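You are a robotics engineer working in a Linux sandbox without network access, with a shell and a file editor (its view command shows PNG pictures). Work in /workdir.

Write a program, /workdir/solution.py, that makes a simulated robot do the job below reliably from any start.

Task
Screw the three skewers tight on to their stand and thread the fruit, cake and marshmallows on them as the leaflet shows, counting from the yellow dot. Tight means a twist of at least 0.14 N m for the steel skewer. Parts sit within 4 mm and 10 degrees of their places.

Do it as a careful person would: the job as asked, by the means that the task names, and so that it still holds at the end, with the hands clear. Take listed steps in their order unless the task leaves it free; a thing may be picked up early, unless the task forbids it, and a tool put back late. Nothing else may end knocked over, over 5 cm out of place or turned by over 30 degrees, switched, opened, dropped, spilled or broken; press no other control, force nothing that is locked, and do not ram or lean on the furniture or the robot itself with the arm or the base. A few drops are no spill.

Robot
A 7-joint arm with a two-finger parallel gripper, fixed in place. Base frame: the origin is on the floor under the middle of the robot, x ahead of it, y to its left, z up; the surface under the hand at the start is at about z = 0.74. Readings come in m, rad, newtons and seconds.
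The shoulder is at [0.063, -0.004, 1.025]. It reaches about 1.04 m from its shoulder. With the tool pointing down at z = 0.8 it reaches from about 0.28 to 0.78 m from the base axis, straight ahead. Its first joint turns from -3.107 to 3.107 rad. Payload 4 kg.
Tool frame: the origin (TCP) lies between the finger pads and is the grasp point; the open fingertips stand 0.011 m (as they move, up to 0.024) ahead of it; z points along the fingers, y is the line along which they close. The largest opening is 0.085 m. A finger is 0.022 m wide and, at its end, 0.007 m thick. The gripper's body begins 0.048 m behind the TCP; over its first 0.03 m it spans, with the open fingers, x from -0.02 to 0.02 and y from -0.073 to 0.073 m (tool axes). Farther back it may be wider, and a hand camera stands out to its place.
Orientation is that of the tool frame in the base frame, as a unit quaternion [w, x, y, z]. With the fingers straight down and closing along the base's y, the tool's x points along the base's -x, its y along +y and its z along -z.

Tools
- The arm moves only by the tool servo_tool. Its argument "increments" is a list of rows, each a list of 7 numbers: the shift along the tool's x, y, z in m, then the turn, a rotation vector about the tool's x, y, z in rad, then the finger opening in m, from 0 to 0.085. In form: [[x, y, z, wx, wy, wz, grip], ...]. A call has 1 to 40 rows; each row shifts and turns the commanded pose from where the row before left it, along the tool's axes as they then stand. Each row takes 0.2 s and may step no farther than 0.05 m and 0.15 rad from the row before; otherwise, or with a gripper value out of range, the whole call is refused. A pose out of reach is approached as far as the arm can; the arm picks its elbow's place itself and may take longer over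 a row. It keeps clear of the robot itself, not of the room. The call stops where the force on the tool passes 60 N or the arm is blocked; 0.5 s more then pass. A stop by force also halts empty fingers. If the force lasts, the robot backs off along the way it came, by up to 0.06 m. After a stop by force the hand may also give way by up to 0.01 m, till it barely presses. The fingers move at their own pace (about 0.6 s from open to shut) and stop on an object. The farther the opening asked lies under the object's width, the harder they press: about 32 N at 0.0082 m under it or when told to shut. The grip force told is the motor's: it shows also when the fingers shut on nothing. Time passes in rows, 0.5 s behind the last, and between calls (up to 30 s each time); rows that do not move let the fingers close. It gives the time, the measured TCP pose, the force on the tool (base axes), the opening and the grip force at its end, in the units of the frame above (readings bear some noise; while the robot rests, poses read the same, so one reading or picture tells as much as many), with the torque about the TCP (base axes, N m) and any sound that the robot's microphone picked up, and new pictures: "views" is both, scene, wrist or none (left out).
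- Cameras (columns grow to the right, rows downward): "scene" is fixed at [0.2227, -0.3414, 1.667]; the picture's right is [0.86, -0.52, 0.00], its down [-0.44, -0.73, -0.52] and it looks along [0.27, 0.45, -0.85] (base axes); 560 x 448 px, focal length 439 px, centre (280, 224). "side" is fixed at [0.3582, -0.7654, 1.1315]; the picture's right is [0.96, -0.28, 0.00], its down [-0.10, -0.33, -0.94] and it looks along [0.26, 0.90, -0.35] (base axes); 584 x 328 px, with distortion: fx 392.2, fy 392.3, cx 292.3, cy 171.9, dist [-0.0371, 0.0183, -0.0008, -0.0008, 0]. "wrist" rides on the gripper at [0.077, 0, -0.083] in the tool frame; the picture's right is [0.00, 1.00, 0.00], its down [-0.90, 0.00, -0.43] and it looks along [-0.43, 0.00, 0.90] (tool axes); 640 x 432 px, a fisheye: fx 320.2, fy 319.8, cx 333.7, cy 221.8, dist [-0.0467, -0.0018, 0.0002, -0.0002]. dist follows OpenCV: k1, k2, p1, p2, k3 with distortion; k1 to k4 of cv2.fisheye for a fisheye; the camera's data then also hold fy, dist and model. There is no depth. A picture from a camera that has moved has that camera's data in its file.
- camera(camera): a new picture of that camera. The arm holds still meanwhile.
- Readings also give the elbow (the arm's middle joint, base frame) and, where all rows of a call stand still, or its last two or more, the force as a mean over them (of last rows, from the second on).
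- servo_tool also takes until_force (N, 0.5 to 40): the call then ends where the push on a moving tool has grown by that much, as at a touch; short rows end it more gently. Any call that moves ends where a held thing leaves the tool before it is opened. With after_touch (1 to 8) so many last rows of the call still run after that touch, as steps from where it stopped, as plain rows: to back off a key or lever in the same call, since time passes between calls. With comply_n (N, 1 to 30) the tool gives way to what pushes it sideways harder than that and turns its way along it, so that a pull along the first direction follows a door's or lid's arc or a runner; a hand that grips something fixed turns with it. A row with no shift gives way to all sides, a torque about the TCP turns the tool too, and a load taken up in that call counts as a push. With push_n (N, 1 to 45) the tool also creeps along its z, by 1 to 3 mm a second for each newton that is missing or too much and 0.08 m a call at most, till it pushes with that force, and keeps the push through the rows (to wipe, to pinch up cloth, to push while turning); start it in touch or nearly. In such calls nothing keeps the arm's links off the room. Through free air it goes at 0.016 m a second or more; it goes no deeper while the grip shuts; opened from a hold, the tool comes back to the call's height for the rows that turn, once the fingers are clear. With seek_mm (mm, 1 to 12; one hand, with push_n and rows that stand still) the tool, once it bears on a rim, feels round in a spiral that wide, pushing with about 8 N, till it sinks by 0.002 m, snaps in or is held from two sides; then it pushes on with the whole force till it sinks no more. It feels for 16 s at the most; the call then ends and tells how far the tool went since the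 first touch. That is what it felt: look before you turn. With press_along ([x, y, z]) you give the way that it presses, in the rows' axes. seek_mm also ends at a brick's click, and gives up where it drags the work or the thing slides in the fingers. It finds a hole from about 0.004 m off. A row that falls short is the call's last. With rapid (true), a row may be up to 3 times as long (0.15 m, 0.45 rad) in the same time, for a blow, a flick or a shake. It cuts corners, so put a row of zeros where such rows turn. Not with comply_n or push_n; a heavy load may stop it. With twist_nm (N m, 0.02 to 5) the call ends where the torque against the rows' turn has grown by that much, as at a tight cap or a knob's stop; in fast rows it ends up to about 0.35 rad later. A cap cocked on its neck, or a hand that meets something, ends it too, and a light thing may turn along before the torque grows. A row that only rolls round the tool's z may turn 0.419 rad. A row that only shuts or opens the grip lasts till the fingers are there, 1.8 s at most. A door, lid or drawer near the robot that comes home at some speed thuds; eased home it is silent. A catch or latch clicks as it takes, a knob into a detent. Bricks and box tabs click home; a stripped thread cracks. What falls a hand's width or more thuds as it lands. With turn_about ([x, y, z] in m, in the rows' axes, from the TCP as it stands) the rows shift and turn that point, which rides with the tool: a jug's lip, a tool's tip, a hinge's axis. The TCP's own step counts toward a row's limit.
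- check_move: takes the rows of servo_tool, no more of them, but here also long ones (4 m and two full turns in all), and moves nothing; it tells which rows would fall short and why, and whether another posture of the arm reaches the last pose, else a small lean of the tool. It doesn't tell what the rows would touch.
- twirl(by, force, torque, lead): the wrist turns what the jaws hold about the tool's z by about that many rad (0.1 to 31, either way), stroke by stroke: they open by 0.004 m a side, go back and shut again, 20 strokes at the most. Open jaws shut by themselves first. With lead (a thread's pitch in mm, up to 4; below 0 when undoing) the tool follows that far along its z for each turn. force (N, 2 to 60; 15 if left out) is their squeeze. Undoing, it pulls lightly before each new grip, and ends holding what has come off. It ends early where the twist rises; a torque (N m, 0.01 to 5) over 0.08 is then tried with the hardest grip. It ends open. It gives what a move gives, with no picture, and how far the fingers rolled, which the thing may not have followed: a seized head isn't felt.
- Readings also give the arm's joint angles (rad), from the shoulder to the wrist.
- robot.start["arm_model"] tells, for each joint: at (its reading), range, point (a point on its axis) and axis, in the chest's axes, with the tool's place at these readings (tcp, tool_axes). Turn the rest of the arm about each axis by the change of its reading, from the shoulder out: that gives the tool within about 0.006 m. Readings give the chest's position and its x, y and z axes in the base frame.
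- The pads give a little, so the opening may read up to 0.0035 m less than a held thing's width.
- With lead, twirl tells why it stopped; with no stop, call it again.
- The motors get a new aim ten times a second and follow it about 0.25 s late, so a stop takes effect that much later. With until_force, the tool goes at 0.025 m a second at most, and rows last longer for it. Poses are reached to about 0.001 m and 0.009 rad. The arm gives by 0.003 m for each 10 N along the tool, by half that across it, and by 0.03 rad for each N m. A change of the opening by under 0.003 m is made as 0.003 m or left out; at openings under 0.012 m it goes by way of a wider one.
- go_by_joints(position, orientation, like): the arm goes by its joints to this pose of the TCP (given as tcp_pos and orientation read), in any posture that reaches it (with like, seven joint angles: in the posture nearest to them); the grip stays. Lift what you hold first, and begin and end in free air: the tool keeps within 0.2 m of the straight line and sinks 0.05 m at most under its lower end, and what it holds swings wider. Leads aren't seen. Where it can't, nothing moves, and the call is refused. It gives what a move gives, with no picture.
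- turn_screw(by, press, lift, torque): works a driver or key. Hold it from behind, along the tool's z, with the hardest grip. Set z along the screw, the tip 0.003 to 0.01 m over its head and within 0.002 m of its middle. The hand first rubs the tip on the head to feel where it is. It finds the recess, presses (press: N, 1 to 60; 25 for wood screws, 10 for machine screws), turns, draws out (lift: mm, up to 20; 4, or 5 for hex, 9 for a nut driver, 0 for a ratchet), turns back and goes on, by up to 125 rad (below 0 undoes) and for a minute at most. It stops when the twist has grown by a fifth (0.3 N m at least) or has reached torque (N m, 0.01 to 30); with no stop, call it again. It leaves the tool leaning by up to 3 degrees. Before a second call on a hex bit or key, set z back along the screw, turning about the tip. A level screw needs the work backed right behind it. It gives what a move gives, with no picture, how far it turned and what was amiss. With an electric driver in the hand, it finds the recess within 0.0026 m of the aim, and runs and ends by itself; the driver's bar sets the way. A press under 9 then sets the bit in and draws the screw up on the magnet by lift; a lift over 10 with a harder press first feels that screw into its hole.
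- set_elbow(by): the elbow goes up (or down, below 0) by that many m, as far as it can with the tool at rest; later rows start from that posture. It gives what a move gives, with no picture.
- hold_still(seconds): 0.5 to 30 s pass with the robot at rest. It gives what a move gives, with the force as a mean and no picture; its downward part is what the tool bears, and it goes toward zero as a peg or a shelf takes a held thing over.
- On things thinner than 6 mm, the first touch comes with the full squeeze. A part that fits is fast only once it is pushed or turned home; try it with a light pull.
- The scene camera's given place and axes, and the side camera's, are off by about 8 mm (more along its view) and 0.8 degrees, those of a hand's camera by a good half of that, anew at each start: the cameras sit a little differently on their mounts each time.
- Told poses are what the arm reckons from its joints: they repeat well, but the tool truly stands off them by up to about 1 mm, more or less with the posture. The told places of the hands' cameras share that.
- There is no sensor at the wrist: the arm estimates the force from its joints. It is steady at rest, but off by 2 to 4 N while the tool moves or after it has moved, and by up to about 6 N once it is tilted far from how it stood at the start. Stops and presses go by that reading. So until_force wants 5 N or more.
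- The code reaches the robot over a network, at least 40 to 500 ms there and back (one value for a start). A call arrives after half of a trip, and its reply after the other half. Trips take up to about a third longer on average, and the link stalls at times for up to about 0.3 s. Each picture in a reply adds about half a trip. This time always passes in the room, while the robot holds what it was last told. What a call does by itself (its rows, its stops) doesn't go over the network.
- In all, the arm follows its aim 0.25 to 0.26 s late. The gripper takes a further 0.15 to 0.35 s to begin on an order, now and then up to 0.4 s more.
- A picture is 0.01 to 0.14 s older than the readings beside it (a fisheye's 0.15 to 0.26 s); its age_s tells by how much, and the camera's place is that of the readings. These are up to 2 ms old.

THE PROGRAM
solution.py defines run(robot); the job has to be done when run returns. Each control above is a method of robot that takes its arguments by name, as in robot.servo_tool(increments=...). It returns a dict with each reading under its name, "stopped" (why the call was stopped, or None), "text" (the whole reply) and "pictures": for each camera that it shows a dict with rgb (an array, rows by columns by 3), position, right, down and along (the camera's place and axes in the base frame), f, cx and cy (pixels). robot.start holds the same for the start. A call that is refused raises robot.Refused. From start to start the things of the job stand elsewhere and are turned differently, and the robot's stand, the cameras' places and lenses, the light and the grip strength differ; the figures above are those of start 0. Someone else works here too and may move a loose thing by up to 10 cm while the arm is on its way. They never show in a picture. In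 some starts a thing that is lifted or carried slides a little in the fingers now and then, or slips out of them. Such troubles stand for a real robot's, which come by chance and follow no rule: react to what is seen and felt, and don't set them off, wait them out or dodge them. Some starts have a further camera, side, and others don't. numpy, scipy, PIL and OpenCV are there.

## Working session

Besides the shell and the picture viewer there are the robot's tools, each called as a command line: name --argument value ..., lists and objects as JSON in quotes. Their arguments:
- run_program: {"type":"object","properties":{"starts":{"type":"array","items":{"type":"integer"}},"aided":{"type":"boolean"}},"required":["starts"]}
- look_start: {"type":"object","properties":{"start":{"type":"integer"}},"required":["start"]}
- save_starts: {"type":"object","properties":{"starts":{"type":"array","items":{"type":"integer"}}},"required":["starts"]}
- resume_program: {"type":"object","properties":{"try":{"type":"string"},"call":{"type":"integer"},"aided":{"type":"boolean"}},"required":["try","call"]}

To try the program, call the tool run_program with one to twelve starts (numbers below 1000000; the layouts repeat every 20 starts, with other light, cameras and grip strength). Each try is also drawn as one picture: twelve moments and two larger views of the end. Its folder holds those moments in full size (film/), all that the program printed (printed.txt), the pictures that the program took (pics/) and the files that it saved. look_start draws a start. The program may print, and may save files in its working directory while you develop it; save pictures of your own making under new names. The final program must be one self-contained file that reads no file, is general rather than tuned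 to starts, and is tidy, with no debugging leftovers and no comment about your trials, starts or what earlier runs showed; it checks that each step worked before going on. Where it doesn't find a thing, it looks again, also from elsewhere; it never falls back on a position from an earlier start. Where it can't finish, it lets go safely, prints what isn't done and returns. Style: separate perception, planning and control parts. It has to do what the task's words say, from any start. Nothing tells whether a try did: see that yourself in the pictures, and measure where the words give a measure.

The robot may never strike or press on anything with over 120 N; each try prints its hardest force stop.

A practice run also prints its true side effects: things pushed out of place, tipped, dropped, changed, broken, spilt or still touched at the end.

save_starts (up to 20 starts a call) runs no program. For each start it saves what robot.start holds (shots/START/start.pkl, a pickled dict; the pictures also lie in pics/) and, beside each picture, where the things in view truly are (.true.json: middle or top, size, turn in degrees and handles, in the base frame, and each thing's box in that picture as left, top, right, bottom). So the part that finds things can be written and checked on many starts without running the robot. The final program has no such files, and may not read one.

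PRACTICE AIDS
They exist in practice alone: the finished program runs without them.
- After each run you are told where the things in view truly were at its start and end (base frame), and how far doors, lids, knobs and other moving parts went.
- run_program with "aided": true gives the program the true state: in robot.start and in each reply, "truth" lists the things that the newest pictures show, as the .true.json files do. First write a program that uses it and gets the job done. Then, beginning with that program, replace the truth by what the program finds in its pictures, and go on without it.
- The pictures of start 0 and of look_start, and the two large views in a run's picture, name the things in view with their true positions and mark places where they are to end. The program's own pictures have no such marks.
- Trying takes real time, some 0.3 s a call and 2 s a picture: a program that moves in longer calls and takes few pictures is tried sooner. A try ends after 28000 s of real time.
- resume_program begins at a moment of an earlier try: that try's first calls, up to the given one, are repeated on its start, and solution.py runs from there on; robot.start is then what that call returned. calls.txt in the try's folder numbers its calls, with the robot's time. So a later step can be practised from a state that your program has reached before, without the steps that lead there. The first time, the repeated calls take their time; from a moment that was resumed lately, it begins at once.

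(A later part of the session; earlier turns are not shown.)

```bash
cd /workdir; cat src/b4_scene.py
```

```text
@dataclass(eq=False)
class Thing:
    """A piece or a skewer, and the views that show it there; the score tells how well it fits them."""
    kind: object
    pose: Pose
    score: float = 0.0
    views: tuple = ()

    @classmethod
    def fit(cls, kind, pose, views, freedom, reaches=(4, 3, 2, 2), axes=np.eye(3)):
        pose, agreement = fit_pose(kind, pose, views, freedom, reaches, axes)
        return cls(kind, pose, kind.score(pose, views, agreement), tuple(views))

    def solids(self):
        return self.kind.solids(self.pose)

    def share(self, views):
        """How much of its place has its colour; not a number if no view shows that place."""
        shares = [self.kind.colour_share(view, self.pose) for view in views if view.sharpness(self.pose.p)]
        shares = [share for share in shares if share is not None]
        return np.mean(shares) if shares else np.nan


def best_of(things):
    return max(things, key=lambda thing: thing.score)


def find_in_hand(held, view):
    """Where a view shows the held piece, in the tool's frame; None if it is not between the pads."""
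    kind, tool = held.kind, view.tool
    seen = Thing.fit(kind, tool @ held.pose, [view], (0.001, 0.002, 0.001, 0.03, 0.02, 0.03), (4, 3, 2, 2), tool.R)
    if seen.score < 0.85:
        slides = [(x, 0, z) for x in (-0.006, 0, 0.006) for z in (-0.006, 0, 0.006)]
        for slide, roll in itertools.product(slides, (0.0, 0.15, -0.15, 0.35, -0.35)):
            guess = tool @ Pose(held.pose.p + slide, about(1, roll) @ held.pose.R)
            slid = Thing.fit(kind, guess, [view], (0.003, 0.002, 0.003, 0.05, 0.1, 0.05), (8, 5, 3, 2, 2), tool.R)
            slid.score -= 0.08 + 10 * np.linalg.norm(tool.local(slid.pose.p) - held.pose.p) + 0.3 * abs(roll)
            seen = best_of([seen, slid])
    if seen.score < 0.3 or not seen.share([view]) > 0.6:
        return None
    return Thing(kind, tool.inverse() @ seen.pose, seen.score)


class Clutter:
    """What else stands at the back of the table. It counts as tall wherever the views show no table."""

    HEIGHT = 0.30

    def __init__(self, chart, stand):
        depth, level = chart.points[..., 0], stand.pose.p[2]
        other = (chart.share("table") + chart.share("board") < 0.3) & (chart.seen | (depth > 0.9))
        other &= (np.maximum.accumulate(chart.on_table, axis=0) > 0) & ~chart.covered(stand.tray(), 0.01)
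        other = chart.thick(~chart.thick(~other, 0.016), 0.055)
        blocked = ndimage.binary_propagation(other & (depth > 0.83), mask=other)
        blocked[-1] = True
        self.chart, self.top = chart, level + self.HEIGHT
        self.field = chart.CELL * (ndimage.distance_transform_edt(~blocked) - 2.0 * blocked)
        places = chart.points[blocked]
        low, high = np.array([*places.min(0)[:2], level]), np.array([*places.max(0)[:2], self.top])
        self.pose, self.half = Pose((low + high) / 2), (high - low) / 2

    def distance(self, points):
        return _corner_distance(self.chart.read(self.field, points), points[..., 2] - self.top, 0.0)


def slab(top):
    """The table, or the table with all that lies flat on it."""
    return Solid(Pose(np.array([0.8, 0.0, top - 0.1])), (0.6, 1.2, 0.1))


TABLE = 0.74
BACKDROP = Solid(Pose(np.array([1.02, 0.0, TABLE])), (0.2, 1.2, 0.28))     # stands in for clutter not yet seen


class Scene:
    """What the views tell of the table: the boards, the loose pieces and skewers, and the clutter."""

    BOARD_HEIGHT = 0.012
    RESTS = ((0.001, 0.005, 0.0), (0.001, 0.03, 0.02), (0.008, 0.5, 0.06))  # leeway in z and tilt; doubt

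    def __init__(self, stand, views, wanted):
        """Wanted tells how many things of each kind still lie about."""
        self.stand, self.views, self.level = stand, views, stand.pose.p[2]
        self.chart = chart = Chart(views, self.level + self.BOARD_HEIGHT)
        self.boards = list(self.find_boards())
        self.clutter = Clutter(chart, stand)
        self.free = (cv2.erode(chart.on_table, chart.disc(0.024)) > 0) & (self.clutter.field > 0.018)
        self.things = []
        found = [thing for kind, count in wanted.items() if count
                 for thing in (self.find_skewers() if kind is SKEWER else self.find_pieces(kind))]
        for thing in sorted(found, key=lambda thing: -thing.score):
            if len(self.loose(thing.kind)) < wanted[thing.kind] and not self.taken(thing):
                self.things.append(thing)

    def loose(self, kind):
        return [thing for thing in self.things if thing.kind is kind]

    def supports(self):
        return [slab(self.level), *self.boards, self.stand.tray()]

    def obstacles(self, but=None):
        """All but the supports."""
        return [self.clutter, *self.stand.solids()[1:],
                *(solid for thing in self.things if thing is not but for solid in thing.solids())]

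    def solids(self, but=None):
        return self.supports() + self.obstacles(but)

    def level_at(self, place):
        """The height of the top that lies under a place."""
        point = np.array([*place[:2], self.level + 0.006])
        return max([self.level] + [solid.pose.p[2] + solid.half[2] for solid in self.supports()
                                   if solid.distance(point) < 0])

    def taken(self, thing):
        """Tells whether another thing already fills much of a thing's place."""
        inside = thing.pose.apply(thing.kind.shape()[:, :3])
        return any(np.mean(solid.distance(inside) < 0.004) > 0.25 for other in self.things for solid in other.solids())

    def find_boards(self):
        chart = self.chart
        for patch in chart.patches((chart.share("board") > 0.5) & chart.on_table, 0.014):
            middle, half, angle = rectangle(patch)
            if half[0] > 0.05 and len(patch) * chart.CELL ** 2 > 2.4 * half.prod():
                yield Solid(Pose(np.array([*middle, self.level + self.BOARD_HEIGHT / 2]), about(2, angle)),
                            (*half, self.BOARD_HEIGHT / 2), 0.01)

    def find_skewers(self):
        """Looks round each steel-grey spot for a thin line that leads away from it."""
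        chart, tray = self.chart, self.stand.tray()
        steel = chart.share("grey") * (~chart.covered(tray, 0.008) | chart.covered(tray, -0.008) & (chart.light > -0.2))
        azimuths, spans = np.radians(np.arange(0, 360, 1.5)), np.linspace(0.022, 0.130, 28)
        ways = np.column_stack([np.cos(azimuths), np.sin(azimuths)])[:, None]
        blobs = cv2.morphologyEx(cv2.morphologyEx(steel, cv2.MORPH_CLOSE, chart.disc(0.006)),
                                 cv2.MORPH_OPEN, chart.disc(0.014))
        for knob in chart.spots(blobs, 0.15, self.free):
            line, left, right = (chart.read(steel, knob + spans[:, None] * ways + side * ways[..., ::-1] * (1, -1))
                                 for side in (0.0, 0.008, -0.008))
            merit = np.percentile(np.clip(line - np.maximum(left, right), 0, 0.7), [15, 30, 50, 70], axis=1).mean(0)
            if merit.max() > 0.1:
                pose = SKEWER.lying(knob, azimuths[np.argmax(merit)], self.level_at)
                skewer = self.fit_skewer(pose, best_views(self.views, pose.apply(0.04 * UP), 4))
                skewer.score += merit.max()
                if skewer.score > 0.45 and skewer.share(skewer.views) > 0.5:
                    yield skewer

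    def fit_skewer(self, pose, views):
        """Fits a skewer freely, and once more where it rests on what lies under it."""
        seen = Thing.fit(SKEWER, pose, views, (0.01, 0.01, 0.003, 0.1, 0.1, 0.1), (6, 4, 3, 2))
        knob, axis = seen.pose.apply(SKEWER.KNOB_HEIGHT / 2 * UP), seen.pose.axis
        pose = SKEWER.lying(knob[:2], np.arctan2(axis[1], axis[0]), self.level_at)
        resting = Thing.fit(SKEWER, pose, views, (0.005, 0.005, 1e-4, 1e-3, 1e-3, 0.05), (3, 2, 2))
        return resting if resting.score > seen.score - 0.08 else seen

    def find_pieces(self, food):
        image = self.chart.share(food.material)
        if food.material == "grey":
            image = image * (self.chart.light > -0.1)
        for place in self.chart.spots(image, 0.3, self.free):
            views = best_views(self.views, np.array([*place, self.level_at(place) + 0.013]), 4)
            piece = self.fit_piece(food, place, views)
            if piece.score > 0.5 and piece.share(views) > 0.5:
                yield piece

    def fit_piece(self, food, place, views, reaches=(4, 3, 2, 2)):
        """Tries the poses in which a piece may rest, and keeps the one that the views bear out best."""
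        best = Thing(food, Pose(np.array([*place, self.level])))
        for poses, (rise, tilt, doubt) in zip(food.resting(place, self.level_at(place)), self.RESTS):
            if best.score < 1.15 - 3 * doubt:
                for pose in poses:
                    piece = Thing.fit(food, pose, views, (0.01, 0.01, rise, tilt, tilt, 1.0), reaches)
                    piece.score -= doubt
                    best = best_of([best, piece])
        return best

    def missing(self, view):
        """The loose things whose places a view shows to be empty."""
        return [thing for thing in self.things
                if view.sharpness(thing.pose.p) > 1000 and thing.share([view]) < 0.15]

    def refine(self, thing, view):
        """Fits a thing again with a view from close by; tells whether it is still about there."""
        near = Thing.fit(thing.kind, thing.pose, [view], (0.02, 0.02, 0.001, 0.01, 0.01, 0.3), (10, 6, 4, 2))
        stayed = np.linalg.norm(near.pose.p - thing.pose.p) < 0.005
        views = [view, *thing.views[:2 * stayed]]
        if thing.kind is SKEWER:
            seen = self.fit_skewer(near.pose, views)
        else:
            seen = self.fit_piece(thing.kind, near.pose.p[:2], views, (6, 4, 3, 2, 2))
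        if seen.score < (0.15 if thing.kind is SKEWER else 0.5) or seen.share([view]) < 0.6:
            return False
        thing.pose, thing.views = seen.pose, seen.views
        return True

    def clearings(self, count=5):
        """Roomy places on the bare table, at an easy reach."""
        chart = self.chart
        bare = (chart.share("table") > 0.5) & self.free
        for thing in self.things:
            for *place, radius in moved(thing.pose, thing.kind.shape()):
                bare &= np.linalg.norm(chart.points[..., :2] - place[:2], axis=-1) > radius
        room = chart.CELL * ndimage.distance_transform_edt(np.pad(bare, 1))[1:-1, 1:-1]
        reach = np.linalg.norm(chart.points[..., :2], axis=-1)
        merit = np.where(room > 0.03, np.minimum(room, 0.11) - 0.8 * (reach - 0.57) ** 2, -1)
        for _ in range(count):
            place = chart.points.reshape(-1, 3)[np.argmax(merit), :2]
            merit[np.linalg.norm(chart.points[..., :2] - place, axis=-1) < 0.08] = -1
            yield place
```

```bash
cd /workdir; cat src/c_plan1.py
```

```text
# ======================================================================================
# Planning
# ======================================================================================

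class Kinematics:
    """The arm as a chain of turning joints, with its inverse in closed form."""

    SWIVELS = np.array([0.0, 0.35, -0.35, 0.7, -0.7])

    def __init__(self, start):
        model, chest = start["arm_model"], np.array(start["chest axes"])
        self.readings = np.array(model["at"])
        self.limits = np.array(model["range"])
        self.points = start["chest position"] + np.array([*model["point"], model["tcp"]]) @ chest
        self.axes = unit(np.array(model["axis"]) @ chest)
        self.tool = (np.array(model["tool_axes"]) @ chest).T
        (upright,), (self.upright_tool,) = self.forward(np.zeros((1, 7)))
        self.shoulder = np.array([*upright[0, :2], upright[1, 2]])
        self.upper, self.fore, self.hand = np.diff(upright[[1, 3, 5, 7], 2])

    def forward(self, q):
        """Places of the seven joints and the TCP, and the tool's axes, for rows of angles."""
        R = np.eye(3)
        places = [np.tile(self.points[0], (len(q), 1))]
        for j in range(7):
            R = R @ turn((q[:, [j]] - self.readings[j]) * self.axes[j])
            places.append(places[-1] + R @ (self.points[j + 1] - self.points[j]))
        return np.stack(places, 1), R @ self.tool

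    def pose(self, q):
        places, R = self.forward(q[None])
        return Pose(places[0, -1], R[0])

    def postures(self, p, R):
        """Elbow-up joint angles (..., 10, 7) for tool poses, and their room to the joints' ends."""
        p, R = p[..., None, :], R[..., None, :, :]
        d = p - self.hand * R[..., 2] - self.shoulder
        cos4 = ((d * d).sum(-1) - self.upper ** 2 - self.fore ** 2) / (2 * self.upper * self.fore)
        q4, q3 = np.broadcast_arrays(np.arccos(np.clip(cos4, -1, 1)), self.SWIVELS)
        out, up = self.fore * np.sin(q4), self.upper + self.fore * np.cos(q4)
        ahead, aside = out * np.cos(q3), -out * np.sin(q3)
        q2 = np.arccos(np.clip(d[..., 2] / np.hypot(ahead, up), -1, 1)) - np.arctan2(ahead, up)
        q1 = wrap(np.arctan2(d[..., 1], d[..., 0])
                  - np.arctan2(aside, ahead * np.cos(q2) + up * np.sin(q2)))
        forearm = about(2, q1) @ about(1, q2) @ about(2, -q3) @ about(1, q4)
        W = np.swapaxes(forearm, -1, -2) @ R @ self.upright_tool.T
        q5 = -np.arctan2(W[..., 1, 2], W[..., 0, 2])
        q6 = np.arccos(np.clip(W[..., 2, 2], -1, 1))
        q7 = -np.arctan2(W[..., 2, 1], -W[..., 2, 0])
        arm = [q1, q2, q3, q4]
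        q = np.concatenate([np.stack(arm + [q5, q6, q7], -1),
                            np.stack(arm + [wrap(q5 + np.pi), -q6, wrap(q7 + np.pi)], -1)], -2)
        return q, np.minimum(q - self.limits[:, 0], self.limits[:, 1] - q).min(-1)

    def strain(self, q):
        """How awkward postures are: near a joint's end, stretched, or with the elbow swung out."""
        room = np.minimum(q - self.limits[:, 0], self.limits[:, 1] - q)
        wanted = np.array([0.3, 0.3, 0.3, 0.25, 0.7, 0.3, 0.7])
        tight = 12 * np.maximum(1 - room / wanted, 0) ** 2
        stretched = 4 * np.maximum(0.7 - q[..., 3], 0)
        cost = (tight.sum(-1) + stretched + 1.5 * np.abs(q[..., 2])
                + 0.15 * (q[..., 4] ** 2 + q[..., 6] ** 2) + 2 * np.maximum(np.abs(q[..., 0]) - 1.4, 0))
        return np.where((room.min(-1) > 0.04) & (q[..., 3] > 0.22), cost, np.inf)

    def ease(self, p, R):
        """Least strain along paths of tool poses (..., k, 3), and the postures (..., k, 7) that have it."""
        q = self.postures(p, R)[0]
        swing = np.abs(np.diff(q, axis=-3)).max(-1).sum(-2)
        cost = self.strain(q).max(-2) + np.maximum(swing - 0.8, 0) ** 2
        best = np.argmin(cost, -1)[..., None]
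        return (np.take_along_axis(cost, best, -1)[..., 0],
                np.take_along_axis(q, best[..., None, None], -2)[..., 0, :])


def fingertip(opening):
    """How far the fingertips stand ahead of the TCP."""
    return np.sqrt(0.057 ** 2 - (opening / 2 - 0.006) ** 2) - 0.033


@cache
def pad_balls(opening):
    """Balls (x, y, z, radius; tool frame) that fill the two fingers."""
    y, z = opening / 2, fingertip(opening)
    side = np.vstack([
        balls(0.0005, (-0.0105, 0, 0.0105), (y + 0.0005, y + 0.0065), (z - 0.0005,)),
        balls(0.0035, (-0.0075, 0, 0.0075), (y + 0.0035,), z - np.linspace(0.0035, 0.034, 6)),
        balls(0.004, (-0.007, 0, 0.007), (y + 0.010,), z - np.linspace(0.010, 0.032, 4))])
    return np.vstack([side, side * (1, -1, 1, 1)])


@cache
def body_balls(opening):
    """Balls that fill the rest of the hand: linkage, body, cable box, cameras and wrist."""
    y, z = opening / 2, fingertip(opening)
    crank = (0.060 + 0.07 * opening, -0.066 - 0.25 * opening)
    side = np.vstack(
        [chain(0.007, (x, y + 0.007, z - 0.044), (x, 0.015, -0.068), 4) for x in (-0.0125, 0, 0.0125)]
        + [chain(0.008, (x, y + 0.024, z - 0.048), (x, *crank), 5) for x in (-0.007, 0.007)]
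        + [balls(0.013, (0,), (0.04,), (-0.078,))])
    ring = [(0.028 * np.cos(a), 0.028 * np.sin(a), -0.099, 0.011) for a in np.arange(10) * np.pi / 5]
    return np.vstack([
        side, side * (1, -1, 1, 1), ring,
        balls(0.008, (-0.012, 0, 0.012), (-0.012, 0, 0.012), (-0.056,)),
        balls(0.020, (0,), (-0.015, 0.015), (-0.075,)),
        balls(0.010, (-0.045,), (-0.010, 0.010), (-0.086, -0.099, -0.112)),
        balls(0.011, (0,), (-0.009, 0.009), (0,))[[0, 1] * 4]
        + np.repeat([(0.074, 0, -0.098, 0), (0.088, 0, -0.091, 0),
                     (0.079, 0, -0.108, 0), (0.093, 0, -0.101, 0)], 2, 0),
        chain(0.008, (0.040, 0, -0.122), (0.068, 0, -0.108), 4),
        balls(0.015, (0.050, 0.072), (-0.035, -0.012, 0.012, 0.035), (-0.150,)),
        chain(0.041, (0, 0, -0.130), (0, 0, -0.190), 4),
        chain(0.050, (0, 0, -0.220), (0, 0, -0.280), 3),
        [(0, 0, -0.310, 0.065)]])


def hand_balls(opening):
    return np.vstack([pad_balls(opening), body_balls(opening)])


def gap(centres, radii, solids, enough=0.1):
    """Least distance from each set of balls (..., n, 3) to the solids, capped at enough."""
    flat = centres.reshape(-1, 3)
    radii = np.broadcast_to(radii, centres.shape[:-1]).ravel()
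    least = np.full(len(flat), enough)
    for solid in solids:
        reach = np.abs(solid.pose.R) @ solid.half + enough
        near = np.flatnonzero(flat[:, 2] - radii < solid.pose.p[2] + reach[2])
        near = near[(np.abs(flat[near, :2] - solid.pose.p[:2]) < reach[:2] + radii[near, None]).all(1)]
        least[near] = np.minimum(least[near], solid.distance(flat[near]) - radii[near])
    return least.reshape(centres.shape[:-1]).min(-1)


def tool_gap(p, R, shape, solids, enough=0.1):
    """The gap of balls given in the tool frame, at one tool pose or a stack of them."""
    centres = p[..., None, :] + shape[:, :3] @ np.swapaxes(R, -1, -2)
    return gap(centres, shape[:, 3], solids, enough)


class Router:
    """Finds ways in joint space that keep arm, hand and load clear of the solids."""

    MARGIN = 0.03

    def __init__(self, kinematics):
        self.kinematics = kinematics
        self.random = np.random.default_rng(0)

    def link_gaps(self, q, solids):
        places, _ = self.kinematics.forward(q)
        links = [np.linspace(places[:, a], places[:, b], 6, axis=1) for a, b in ((1, 3), (3, 5))]
        return gap(np.concatenate(links, 1), 0.06, solids, 2 * self.MARGIN)

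    def gaps(self, q, shape, solids):
        places, R = self.kinematics.forward(q)
        hand = tool_gap(places[:, -1], R, shape, solids, 2 * self.MARGIN)
        column = np.linalg.norm(places[:, -1, :2] - self.kinematics.shoulder[:2], axis=1) - 0.22
        return np.minimum(np.minimum(hand, column), self.link_gaps(q, solids))

    def sweep(self, a, b):
        """Postures from a to b, so close that the hand moves about a centimetre between them."""
        coarse, _ = self.kinematics.forward(np.linspace(a, b, 6))
        travel = np.linalg.norm(np.diff(coarse[:, -1], axis=0), axis=1).sum()
        return np.linspace(a, b, 3 + int((travel + 0.1 * np.abs(b - a)[4:].max()) / 0.012))

    def detours(self, start, goal):
        """Lists of postures to pass on the way, the plainest first."""
        yield []
        raise_arm = np.array([0, -1.0, 0, 0, 0, 0, 0])
        for by in (0.12, 0.25, 0.4, 0.6, 0.8):
            yield [(start + goal) / 2 + by * raise_arm]
            yield [start + by * raise_arm, goal + by * raise_arm]
            for share in (0.25, 0.75):
                yield [start + share * (goal - start) + by * raise_arm]
        for _ in range(120):
            yield [end + self.random.uniform(0.1, 0.7) * raise_arm + self.random.normal(0, 0.25, 7)
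                   for end in (start, goal)]

    def route(self, start, goal, shape, solids):
        """Postures to go through, in legs that the arm takes straight; None if there is no way."""
        first, last = self.gaps(np.array([start, goal]), shape, solids)
        origin, target = self.kinematics.pose(start).p, self.kinematics.pose(goal).p
        low, high = self.kinematics.limits.T
        for passes in self.detours(start, goal):
            stops = [start, *(np.clip(q, low + 0.1, high - 0.1) for q in passes), goal]
            sweeps = [self.sweep(a, b) for a, b in zip(stops, stops[1:])]
            q = np.vstack(sweeps)
            tcp = self.kinematics.forward(q)[0][:, -1]
            needed = np.minimum(first - 0.003 + 0.15 * np.linalg.norm(tcp - origin, axis=1),
                                last - 0.003 + 0.15 * np.linalg.norm(tcp - target, axis=1))
            if np.all(self.gaps(q, shape, solids) >= np.minimum(needed, self.MARGIN)):
                return [q for sweep in sweeps for q in self.legs(sweep)]
        return None

    def legs(self, sweep):
        """Splits a sweep until the TCP neither strays nor sinks much within a leg."""
        tcp = self.kinematics.forward(sweep)[0][:, -1]
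        strays = np.linalg.norm(tcp - np.linspace(tcp[0], tcp[-1], len(tcp)), axis=1).max()
        sinks = min(tcp[0, 2], tcp[-1, 2]) - tcp[:, 2].min()
        if strays < 0.12 and sinks < 0.025:
            return [sweep[-1]]
        middle = len(sweep) // 2
        return self.legs(sweep[:middle + 1]) + self.legs(sweep[middle:])
```

```bash
cd /workdir; cat src/c_plan2.py
```

```text
PAD_HALF = 0.011
CAMERA_PLACE = np.array([0.077, 0.0, -0.083])


@dataclass
class Grips:
    """A family of tool poses that grip a kind of thing, in the thing's own frame."""
    p: np.ndarray
    R: np.ndarray
    leans: np.ndarray       # from the thing's axis; not a number where the grip only serves to move it
    contacts: np.ndarray    # points that the pads may bear on, the best one first
    width: float
    closed: float
    cost: float = 0.0


def spins_of(kind, step=np.pi / 12):
    return np.arange(0, 2 * np.pi, np.pi / 2 if kind.square else step)


def round_the_axis(kind):
    """Tool axes that close across a thing's axis, and how far each leans from that axis."""
    degrees = np.arange(-170, 190, 10) if kind.has_top else np.arange(-80, 100, 10)
    spins, leans = (grid.ravel() for grid in np.meshgrid(spins_of(kind, np.pi / 24), np.radians(degrees)))
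    return tool_axes(spins, leans), leans


def skewer_grips():
    """Grips across a skewer's rod or knob; only those on the rod next to the knob can set it on a stud."""
    R, leans = round_the_axis(SKEWER)
    for station in (0.039, 0.010, 0.060, 0.085, 0.110):
        width = 2 * (SKEWER.ROD_RADIUS if station > SKEWER.KNOB_HEIGHT else SKEWER.KNOB_RADIUS)
        usable = (station == 0.039) & (leans > 1.0) & (leans < 1.6)
        yield Grips(station * UP - (fingertip(width) - 0.0055) * R[..., 2], R, np.where(usable, leans, np.nan),
                    station * UP[None], width, 0.0, 25 * abs(station - 0.03) - 0.2)


def food_grips(food):
    """Grips on a piece's sides, with the pads above its foot, and grips on its two ends."""
    R, leans = round_the_axis(food)
    middle, tip = np.mean(food.belly) * UP, fingertip(food.width)
    p = middle - (tip - PAD_HALF) * R[..., 2]
    usable = (leans >= 0) & (leans < 1.6)
    corner = (p + R @ (-PAD_HALF, 0, tip))[:, 2]
    p[:, 2] += usable * np.maximum(0.003 - food.height / 2 - corner, 0)
    aside = np.array([-0.004, 0.004]) * food.square
    contacts = np.vstack([middle, balls(0, aside, aside, np.linspace(min(food.belly), max(food.belly), 7))[1:-1, :3]])
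    contacts[1:, 2] = middle[2] + 0.7 * (contacts[1:, 2] - middle[2])
    yield Grips(p, R, np.where(usable, leans, np.nan), contacts, food.width, food.width - food.squeeze)

    ends = np.array([[[0, 0, 1], [side, 0, 0], [0, side, 0]] for side in (1.0, -1.0)])
    R = (about(2, np.arange(0, 2 * np.pi, np.pi / 12))[:, None] @ ends).reshape(-1, 3, 3)
    contacts = np.vstack([np.zeros(3), lathe([(0.004, 0.0)], count=8)])
    yield Grips(-(fingertip(food.height) - PAD_HALF) * R[..., 2], R, np.full(len(R), np.nan),
                contacts, food.height, food.height - food.squeeze, 0.5)


@cache
def grips_of(kind):
    return list(skewer_grips() if kind is SKEWER else food_grips(kind))


def squared_up(kind, pose, hint):
    """The same place for a round thing, with its x toward the hint."""
    return pose if kind.square else Pose(pose.p, frame_along(pose.axis, hint))


def either_way_up(kind, pose):
    pose = squared_up(kind, pose, UP if abs(pose.axis[2]) < 0.98 else (1.0, 0.0, 0.0))
    return [pose] if kind.has_top else [pose, Pose(pose.p, pose.R @ about(1, np.pi))]


def crowding(room, least, wanted):
    """The cost of a gap: nothing from the wanted one on, and endless under the least."""
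    return np.where(room < least, np.inf, 2 * np.maximum((wanted - room) / (wanted - least), 0) ** 2)


def ahead(R):
    """The level direction in which a hand faces."""
    return unit((R[..., 0] + R[..., 2]) * (1, 1, 0))


def cheapest(bounds, work_out):
    """The cheapest plan of several, given a bound under each one's cost; None if none will do."""
    best = None
    for index in np.argsort(bounds):
        if bounds[index] >= (best.cost if best else np.inf):
            break
        plan = work_out(index)
        if plan and plan.cost < (best.cost if best else np.inf):
            best = plan
    return best


@dataclass
class Plan:
    """The arm goes by its joints to the first pose, in the posture, and straight on to the others."""
    poses: list
    posture: np.ndarray
    cost: float
    opening: float = 0.0
    closed: float = 0.0
    thing: Thing = None     # what is gripped or put down
    hold: Pose = None       # its pose in the tool's frame


class Planner:
    """Chooses where the hand goes to look, to grip, to put down, to thread and to tighten."""

    HOVER, PEEK = 0.08, 0.05    # height and opening at which the hand looks at what it is about to grip
    REGRIP_COST = 5.0
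    STROKE = 0.6                # rad of one tightening stroke

    def __init__(self, router):
        self.router, self.kinematics = router, router.kinematics
        self.random = np.random.default_rng(0)
        self.vary(0.0)

    def vary(self, amount):
        """Takes a chance liking for some orientations, so that a plan that failed is not made again."""
        self.whim = amount * self.random.normal(size=(3, 3))

    def bounds(self, p, R):
        strain, q = self.kinematics.ease(p, R)
        return strain + np.abs((R[..., 0, :, :] * self.whim).sum((-2, -1))), q

    def viewpoint(self, camera, azimuth, lean):
        """A pose that brings the camera to a place, or as near it as the arm's reach allows."""
        R = tool_axes(azimuth, lean)
        outward = unit(np.multiply(camera, (1, 1, 0)))
        shifts = np.arange(-0.2, 0.1, 0.02)
        p = camera - R @ CAMERA_PLACE + shifts[:, None] * outward
        strain, q = self.kinematics.ease(p[:, None], R[None, None])
        best = np.argmin(strain + 40 * np.abs(shifts))
        return Plan([Pose(p[best], R)], q[best, 0], strain[best])

    def overviews(self, side):
        """Viewpoints in two rows over the table, from the given side on; never twice the same."""
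        near = [(0.46, y, 0.28) for y in (0.48, 0.16, -0.16, -0.48)]
        far = [(0.68, -0.44, 0.44), (0.72, -0.15, 0.40), (0.72, 0.15, 0.40), (0.68, 0.44, 0.44)]
        for x, y, lean in np.array(near + far) * (1, np.copysign(1, side), 1):
            stray = self.random.uniform(-1, 1, 3) * (0.015, 0.03, 0.15) * (1 + self.whim.any())
            yield self.viewpoint((x + stray[0], y + stray[1], TABLE + 0.37), 0.6 * np.arctan2(y, x) + stray[2], lean)

    def close_ups(self, stand):
        """Viewpoints round the stand, with the hand turned widely, from which to learn the camera's mount."""
        return [self.viewpoint(stand.pose.p + offset, azimuth, lean) for offset, azimuth, lean in (
            ((0.01, 0.10, 0.24), -1.2, 0.44), ((-0.06, 0.06, 0.22), -0.3, 0.7), ((0.06, 0.0, 0.24), 0.0, 0.15),
            ((-0.09, -0.04, 0.23), 0.2, 0.75), ((0.01, -0.10, 0.24), 1.2, 0.44))]

    def inspection(self, stand, number):
        """A viewpoint that shows a skewer from its tip to its knob."""
        azimuth = np.clip(self.whim[0, 0], -0.6, 0.6)
        return self.viewpoint(stand.seat(number, SKEWER.LENGTH + 0.16).p - 0.075 * heading(azimuth), azimuth, 0.7)

    def passage(self, p, R, q, opening, solids):
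        """The cost of the hand's body and the arm's links passing along a path."""
        steps = np.linspace(0, len(p) - 1, 6 * len(p) - 5)
        places = np.column_stack([np.interp(steps, np.arange(len(p)), p[:, k]) for k in range(3)])
        body = tool_gap(places, R[np.round(steps).astype(int)], body_balls(opening), solids, 0.016)
        return crowding(body.min(), 0.005, 0.016) + crowding(self.router.link_gaps(q, solids).min(), 0.01, 0.03)

    def grasp(self, scene, things, number, joints, inertia=0.15, regrip=True):
        """The best grip on one of the things, for taking it to a stud or else to a clearing."""
        kind = things[0].kind
        onward = cache(partial(self.onward_cost, scene, kind, number))
        options, bounds = [], []
        for thing, grips in itertools.product(things, grips_of(kind)):
            for frame in either_way_up(kind, thing.pose):
                p, R = frame.apply(grips.p), frame.R @ grips.R
                keep = np.flatnonzero((R[:, 2, 2] < -0.25) & (np.abs(R[:, 2, 1]) < 0.55))
                p, R = p[keep], R[keep]
                path = np.stack([p + self.HOVER * unit(UP - R[:, 2, 1:2] * R[..., 1]), p], 1)
                strain, q = self.bounds(path, R[:, None])
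                later = [np.inf if np.isnan(lean) else onward(lean) for lean in grips.leans[keep]]
                bounds += list(strain + grips.cost + 12 * R[:, 2, 1] ** 2
                               + np.minimum(later, self.REGRIP_COST + 1 + R[:, 2, 2] if regrip else np.inf)
                               + inertia * np.abs(q[:, 0] - joints).max(-1))
                options += [(thing, frame, grips, *option) for option in zip(path, R, q)]
        return cheapest(bounds, lambda k: self.fit_fingers(scene, bounds[k], *options[k]))

    def onward_cost(self, scene, kind, number, lean):
        """The cost of bringing a thing to its stud when it is gripped at this lean."""
        grips = grips_of(kind)[0]
        index = np.flatnonzero(grips.leans == lean)[0]
        plan = self.delivery(scene, Thing(kind, Pose(grips.p[index], grips.R[index]).inverse()), grips.width, number)
        best_lean = 1.2 if kind is SKEWER else 0.7
        return plan.cost + 2 * (lean - best_lean) ** 2 if plan else np.inf

    def fit_fingers(self, scene, cost, thing, frame, grips, path, R, q):
        """Finds the opening and the height at which a grip's fingers have room."""
        foot = frame.apply(thing.kind.points)[:, 2].min()
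        under = [solid for solid in scene.supports() if solid.pose.p[2] + solid.half[2] < foot + 0.003]
        beside = scene.supports()[len(under):] + scene.obstacles(thing)
        own = thing.solids() if thing.kind is SKEWER else []
        lifts = np.arange(0, 0.011, 0.0005)
        p = path[1] + lifts[:, None] * unit(path[0] - path[1])
        contacts = (frame.apply(grips.contacts) - p[:, None]) @ R
        depth = np.minimum(fingertip(grips.width) - contacts[..., 2], PAD_HALF - np.abs(contacts[..., 0]))
        costs = 2 * crowding(depth.max(1), 0.0015, 0.005) + 250 * np.maximum(0.005 - depth[:, 0], 0) + 30 * lifts
        costs += crowding(tool_gap(p, R, pad_balls(grips.width), under, 0.003), 0.0005, 0.0028)
        if grips.width < SKEWER.KNOB_RADIUS:
            costs += crowding(tool_gap(p, R, pad_balls(grips.width), own[:1], 0.003), 0.0015, 0.0028)
        if np.isinf(costs).all():
            return None
        openings = grips.width + np.array([0.015, 0.011, 0.008, 0.006])
        costs = costs + [
            crowding(tool_gap(p, R, pad_balls(opening), beside, 0.006), 0.0012, 0.005)
            + crowding(tool_gap(p, R, pad_balls(opening), under, 0.003), 0.0005, 0.0016) + narrow
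            for opening, narrow in zip(openings, (0.0, 0.15, 0.5, 1.2))]
        wide, high = np.unravel_index(np.argmin(costs), costs.shape)
        if np.isinf(costs[wide, high]):
            return None
        path = path + p[high] - path[1]
        cost += costs[wide, high] + self.passage(path, np.array([R, R]), q, openings[wide], under + beside + own)
        cost += crowding(tool_gap(path[0], R, hand_balls(self.PEEK), beside, 0.012), 0.004, 0.012)
        poses = [Pose(place, R) for place in path]
        return Plan(poses, q[0], cost, openings[wide], grips.closed, thing, poses[1].inverse() @ frame)

    def delivery(self, scene, held, width, number, joints=None):
        """Poses that bring the held thing before its stud, over it, and down to its place."""
        kind, hold, stand = held.kind, held.pose, scene.stand
        if kind is SKEWER:
            goal, rise, drops = stand.seat(number, 0.004), 0.03, [0.0]
        else:
            goal, drops = stand.place_of(number, None, kind), [0.002, 0.005, 0.009, 0.014]
            rise = SKEWER.LENGTH + 0.008 - stand.filled(number)
        if abs(hold.axis[1]) > 0.3 or kind is SKEWER and width > SKEWER.KNOB_RADIUS:
            return None
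        options = list(itertools.product(spins_of(kind), (0.06, 0.03), drops))
        spins, backs, drops = np.array(options).T
        R = goal.R @ about(2, spins) @ hold.R.T
        p = goal.p - R @ hold.p
        path = np.stack([p + (rise + 0.01) * UP - backs[:, None] * ahead(R), p + rise * UP,
                         p + drops[:, None] * UP], 1)
        bounds, q = self.bounds(path, R[:, None])
        bounds += 80 * drops + 15 * (0.06 - backs) + 0.3 * (1 - ahead(R)[:, 0])
        if joints is not None:
            bounds += 0.3 * np.abs(q[:, 0] - joints).max(-1)
        solids, opening = scene.solids(), width + 0.014
        fingers = np.vstack([pad_balls(width), pad_balls(opening)])

        def work_out(k):
            low = np.linspace(path[k, 1], path[k, 2], 8)
            cost = (bounds[k] + crowding(tool_gap(low, R[k], fingers, solids, 0.004).min(), 0.001, 0.004)
                    + crowding(tool_gap(np.linspace(*path[k, :2], 4), R[k], moved(hold, kind.shape()),
                                        solids, 0.005).min(), 0.003, 0.005))
            if np.isfinite(cost):
                cost += self.passage(path[k], np.array([R[k]] * 3), q[k], opening, solids)
            return Plan([Pose(place, R[k]) for place in path[k]], q[k, 0], cost, opening)

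        return cheapest(bounds, work_out)

    def put_down(self, scene, held, width, number):
        """Poses that lay the held thing in a clearing, if possible so that it can be taken as it must."""
        kind = held.kind
        hold = squared_up(kind, held.pose, (0.0, 0.0, 1.0))
        downs = [heading(spin) * np.cos(kind.slope) + UP * np.sin(kind.slope) for spin in spins_of(kind)]
        downs += [] if kind is SKEWER else [-UP] + [UP] * (not kind.has_top)
        rests = np.array([about(2, azimuth) @ frame_along(-down).T
                          for down in downs for azimuth in np.arange(0, 2 * np.pi, np.pi / 8)])
        rests = rests[((rests @ hold.R.T)[:, 2, 2] < -0.4) & (np.abs((rests @ hold.R.T)[:, 2, 1]) < 0.2)]
        if not len(rests):
            return None
        middle = kind.shape()[:, :3].mean(0)
        places = np.array([(*place, 0.0) for place in scene.clearings()])
        rests, places = np.repeat(rests, len(places), 0), np.tile(places, (len(rests), 1))
        places -= rests @ middle
        places[:, 2] = scene.level - (rests[:, 2] @ kind.points.T).min(1)
        R = rests @ hold.R.T
        p = places - R @ hold.p
        path = np.stack([p + self.HOVER * UP, p + 0.001 * UP], 1)
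        bounds, q = self.bounds(path, R[:, None])
        bounds += 1.5 * (np.abs(rests[:, 2, 2]) < 0.9) + 1 + R[:, 2, 2] + 20 * R[:, 2, 1] ** 2
        opening, solids = width + 0.012, scene.solids()
        low = np.vstack([pad_balls(width), pad_balls(opening), moved(hold, kind.shape())])
        regrips = iter(range(12))

        def work_out(k):
            lift = max(0.0015 - tool_gap(path[k, 1], R[k], pad_balls(width), solids[:1]), 0.0)
            path[k] += lift * UP
            cost = (bounds[k] + 300 * lift + self.passage(path[k], np.array([R[k]] * 2), q[k], opening, solids)
                    + crowding(tool_gap(path[k, 1], R[k], low, solids[1:], 0.025), 0.008, 0.025))
            thing = Thing(kind, Pose(places[k], rests[k]))
            if np.isfinite(cost) and number is not None:
                if next(regrips, None) is None:
                    return None
                regrip = self.grasp(scene, [thing], number, q[k, 0], regrip=False)
                cost += max(regrip.cost - 2.5, 0) if regrip else 10
            return Plan([Pose(place, R[k]) for place in path[k]], q[k, 0], cost, opening, thing=thing)

        return cheapest(bounds, work_out)

    @staticmethod
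    def touch_pattern(aim):
        """Poses from which a knob feels for its stud: one well beside the aim, then outward from the aim."""
        forward = ahead(aim.R)
        grid = [(0.003 * (i + j % 2 / 2), 0.0026 * j) for i in range(-4, 5) for j in range(-2, 3)]
        offsets = [(0.0, 0.007)] + sorted(grid, key=lambda spot: np.hypot(spot[0], 1.5 * spot[1]))[:25]
        return [aim.shifted(a * forward + b * np.cross(UP, forward)) for a, b in offsets]

    def over_rod(self, stand, number):
        """Poses straight over a standing skewer and down round the top of its rod."""
        foot = stand.seat(number).p
        R = tool_axes(np.arctan2(foot[1], foot[0]), 0.0)
        path = foot + np.outer(SKEWER.LENGTH + np.array([0.045, -0.023]), UP)
        strain, q = self.kinematics.ease(path, R[None])
        return Plan([Pose(place, R) for place in path], q[0], strain, 0.03)

    def at_knob(self, scene, number, joints=None):
        """Poses before a skewer's knob, round it, and round it at the end of a tightening stroke."""
        azimuths, leans = (grid.ravel() for grid in np.meshgrid(np.radians(np.arange(-90, 130, 10)), (0.96, 1.1)))
        R = tool_axes(azimuths[:, None] - self.STROKE * np.array([0, 0, 0.5, 1]), leans[:, None])
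        path = scene.stand.seat(number, 0.0035).p - R @ (-PAD_HALF, 0, fingertip(2 * SKEWER.KNOB_RADIUS))
        path[:, 0] -= 0.07 * R[:, 0, :, 2]
        bounds, q = self.bounds(path, R)
        bounds += 2 * (leans - 0.96) + 0.3 * (1 - np.cos(azimuths - self.STROKE / 2))
        if joints is not None:
            bounds += np.abs(q[:, 0] - joints).max(-1)
        opening, solids = 0.045, scene.solids()

        def work_out(k):
            fingers = tool_gap(path[k], R[k], pad_balls(opening), scene.obstacles(), 0.006).min()
            cost = bounds[k] + crowding(fingers, 0.003, 0.006) + self.passage(path[k], R[k], q[k], opening, solids)
            return Plan([Pose(*pose) for pose in zip(path[k], R[k])], q[k, 0], cost, opening)

        return cheapest(bounds, work_out)
```

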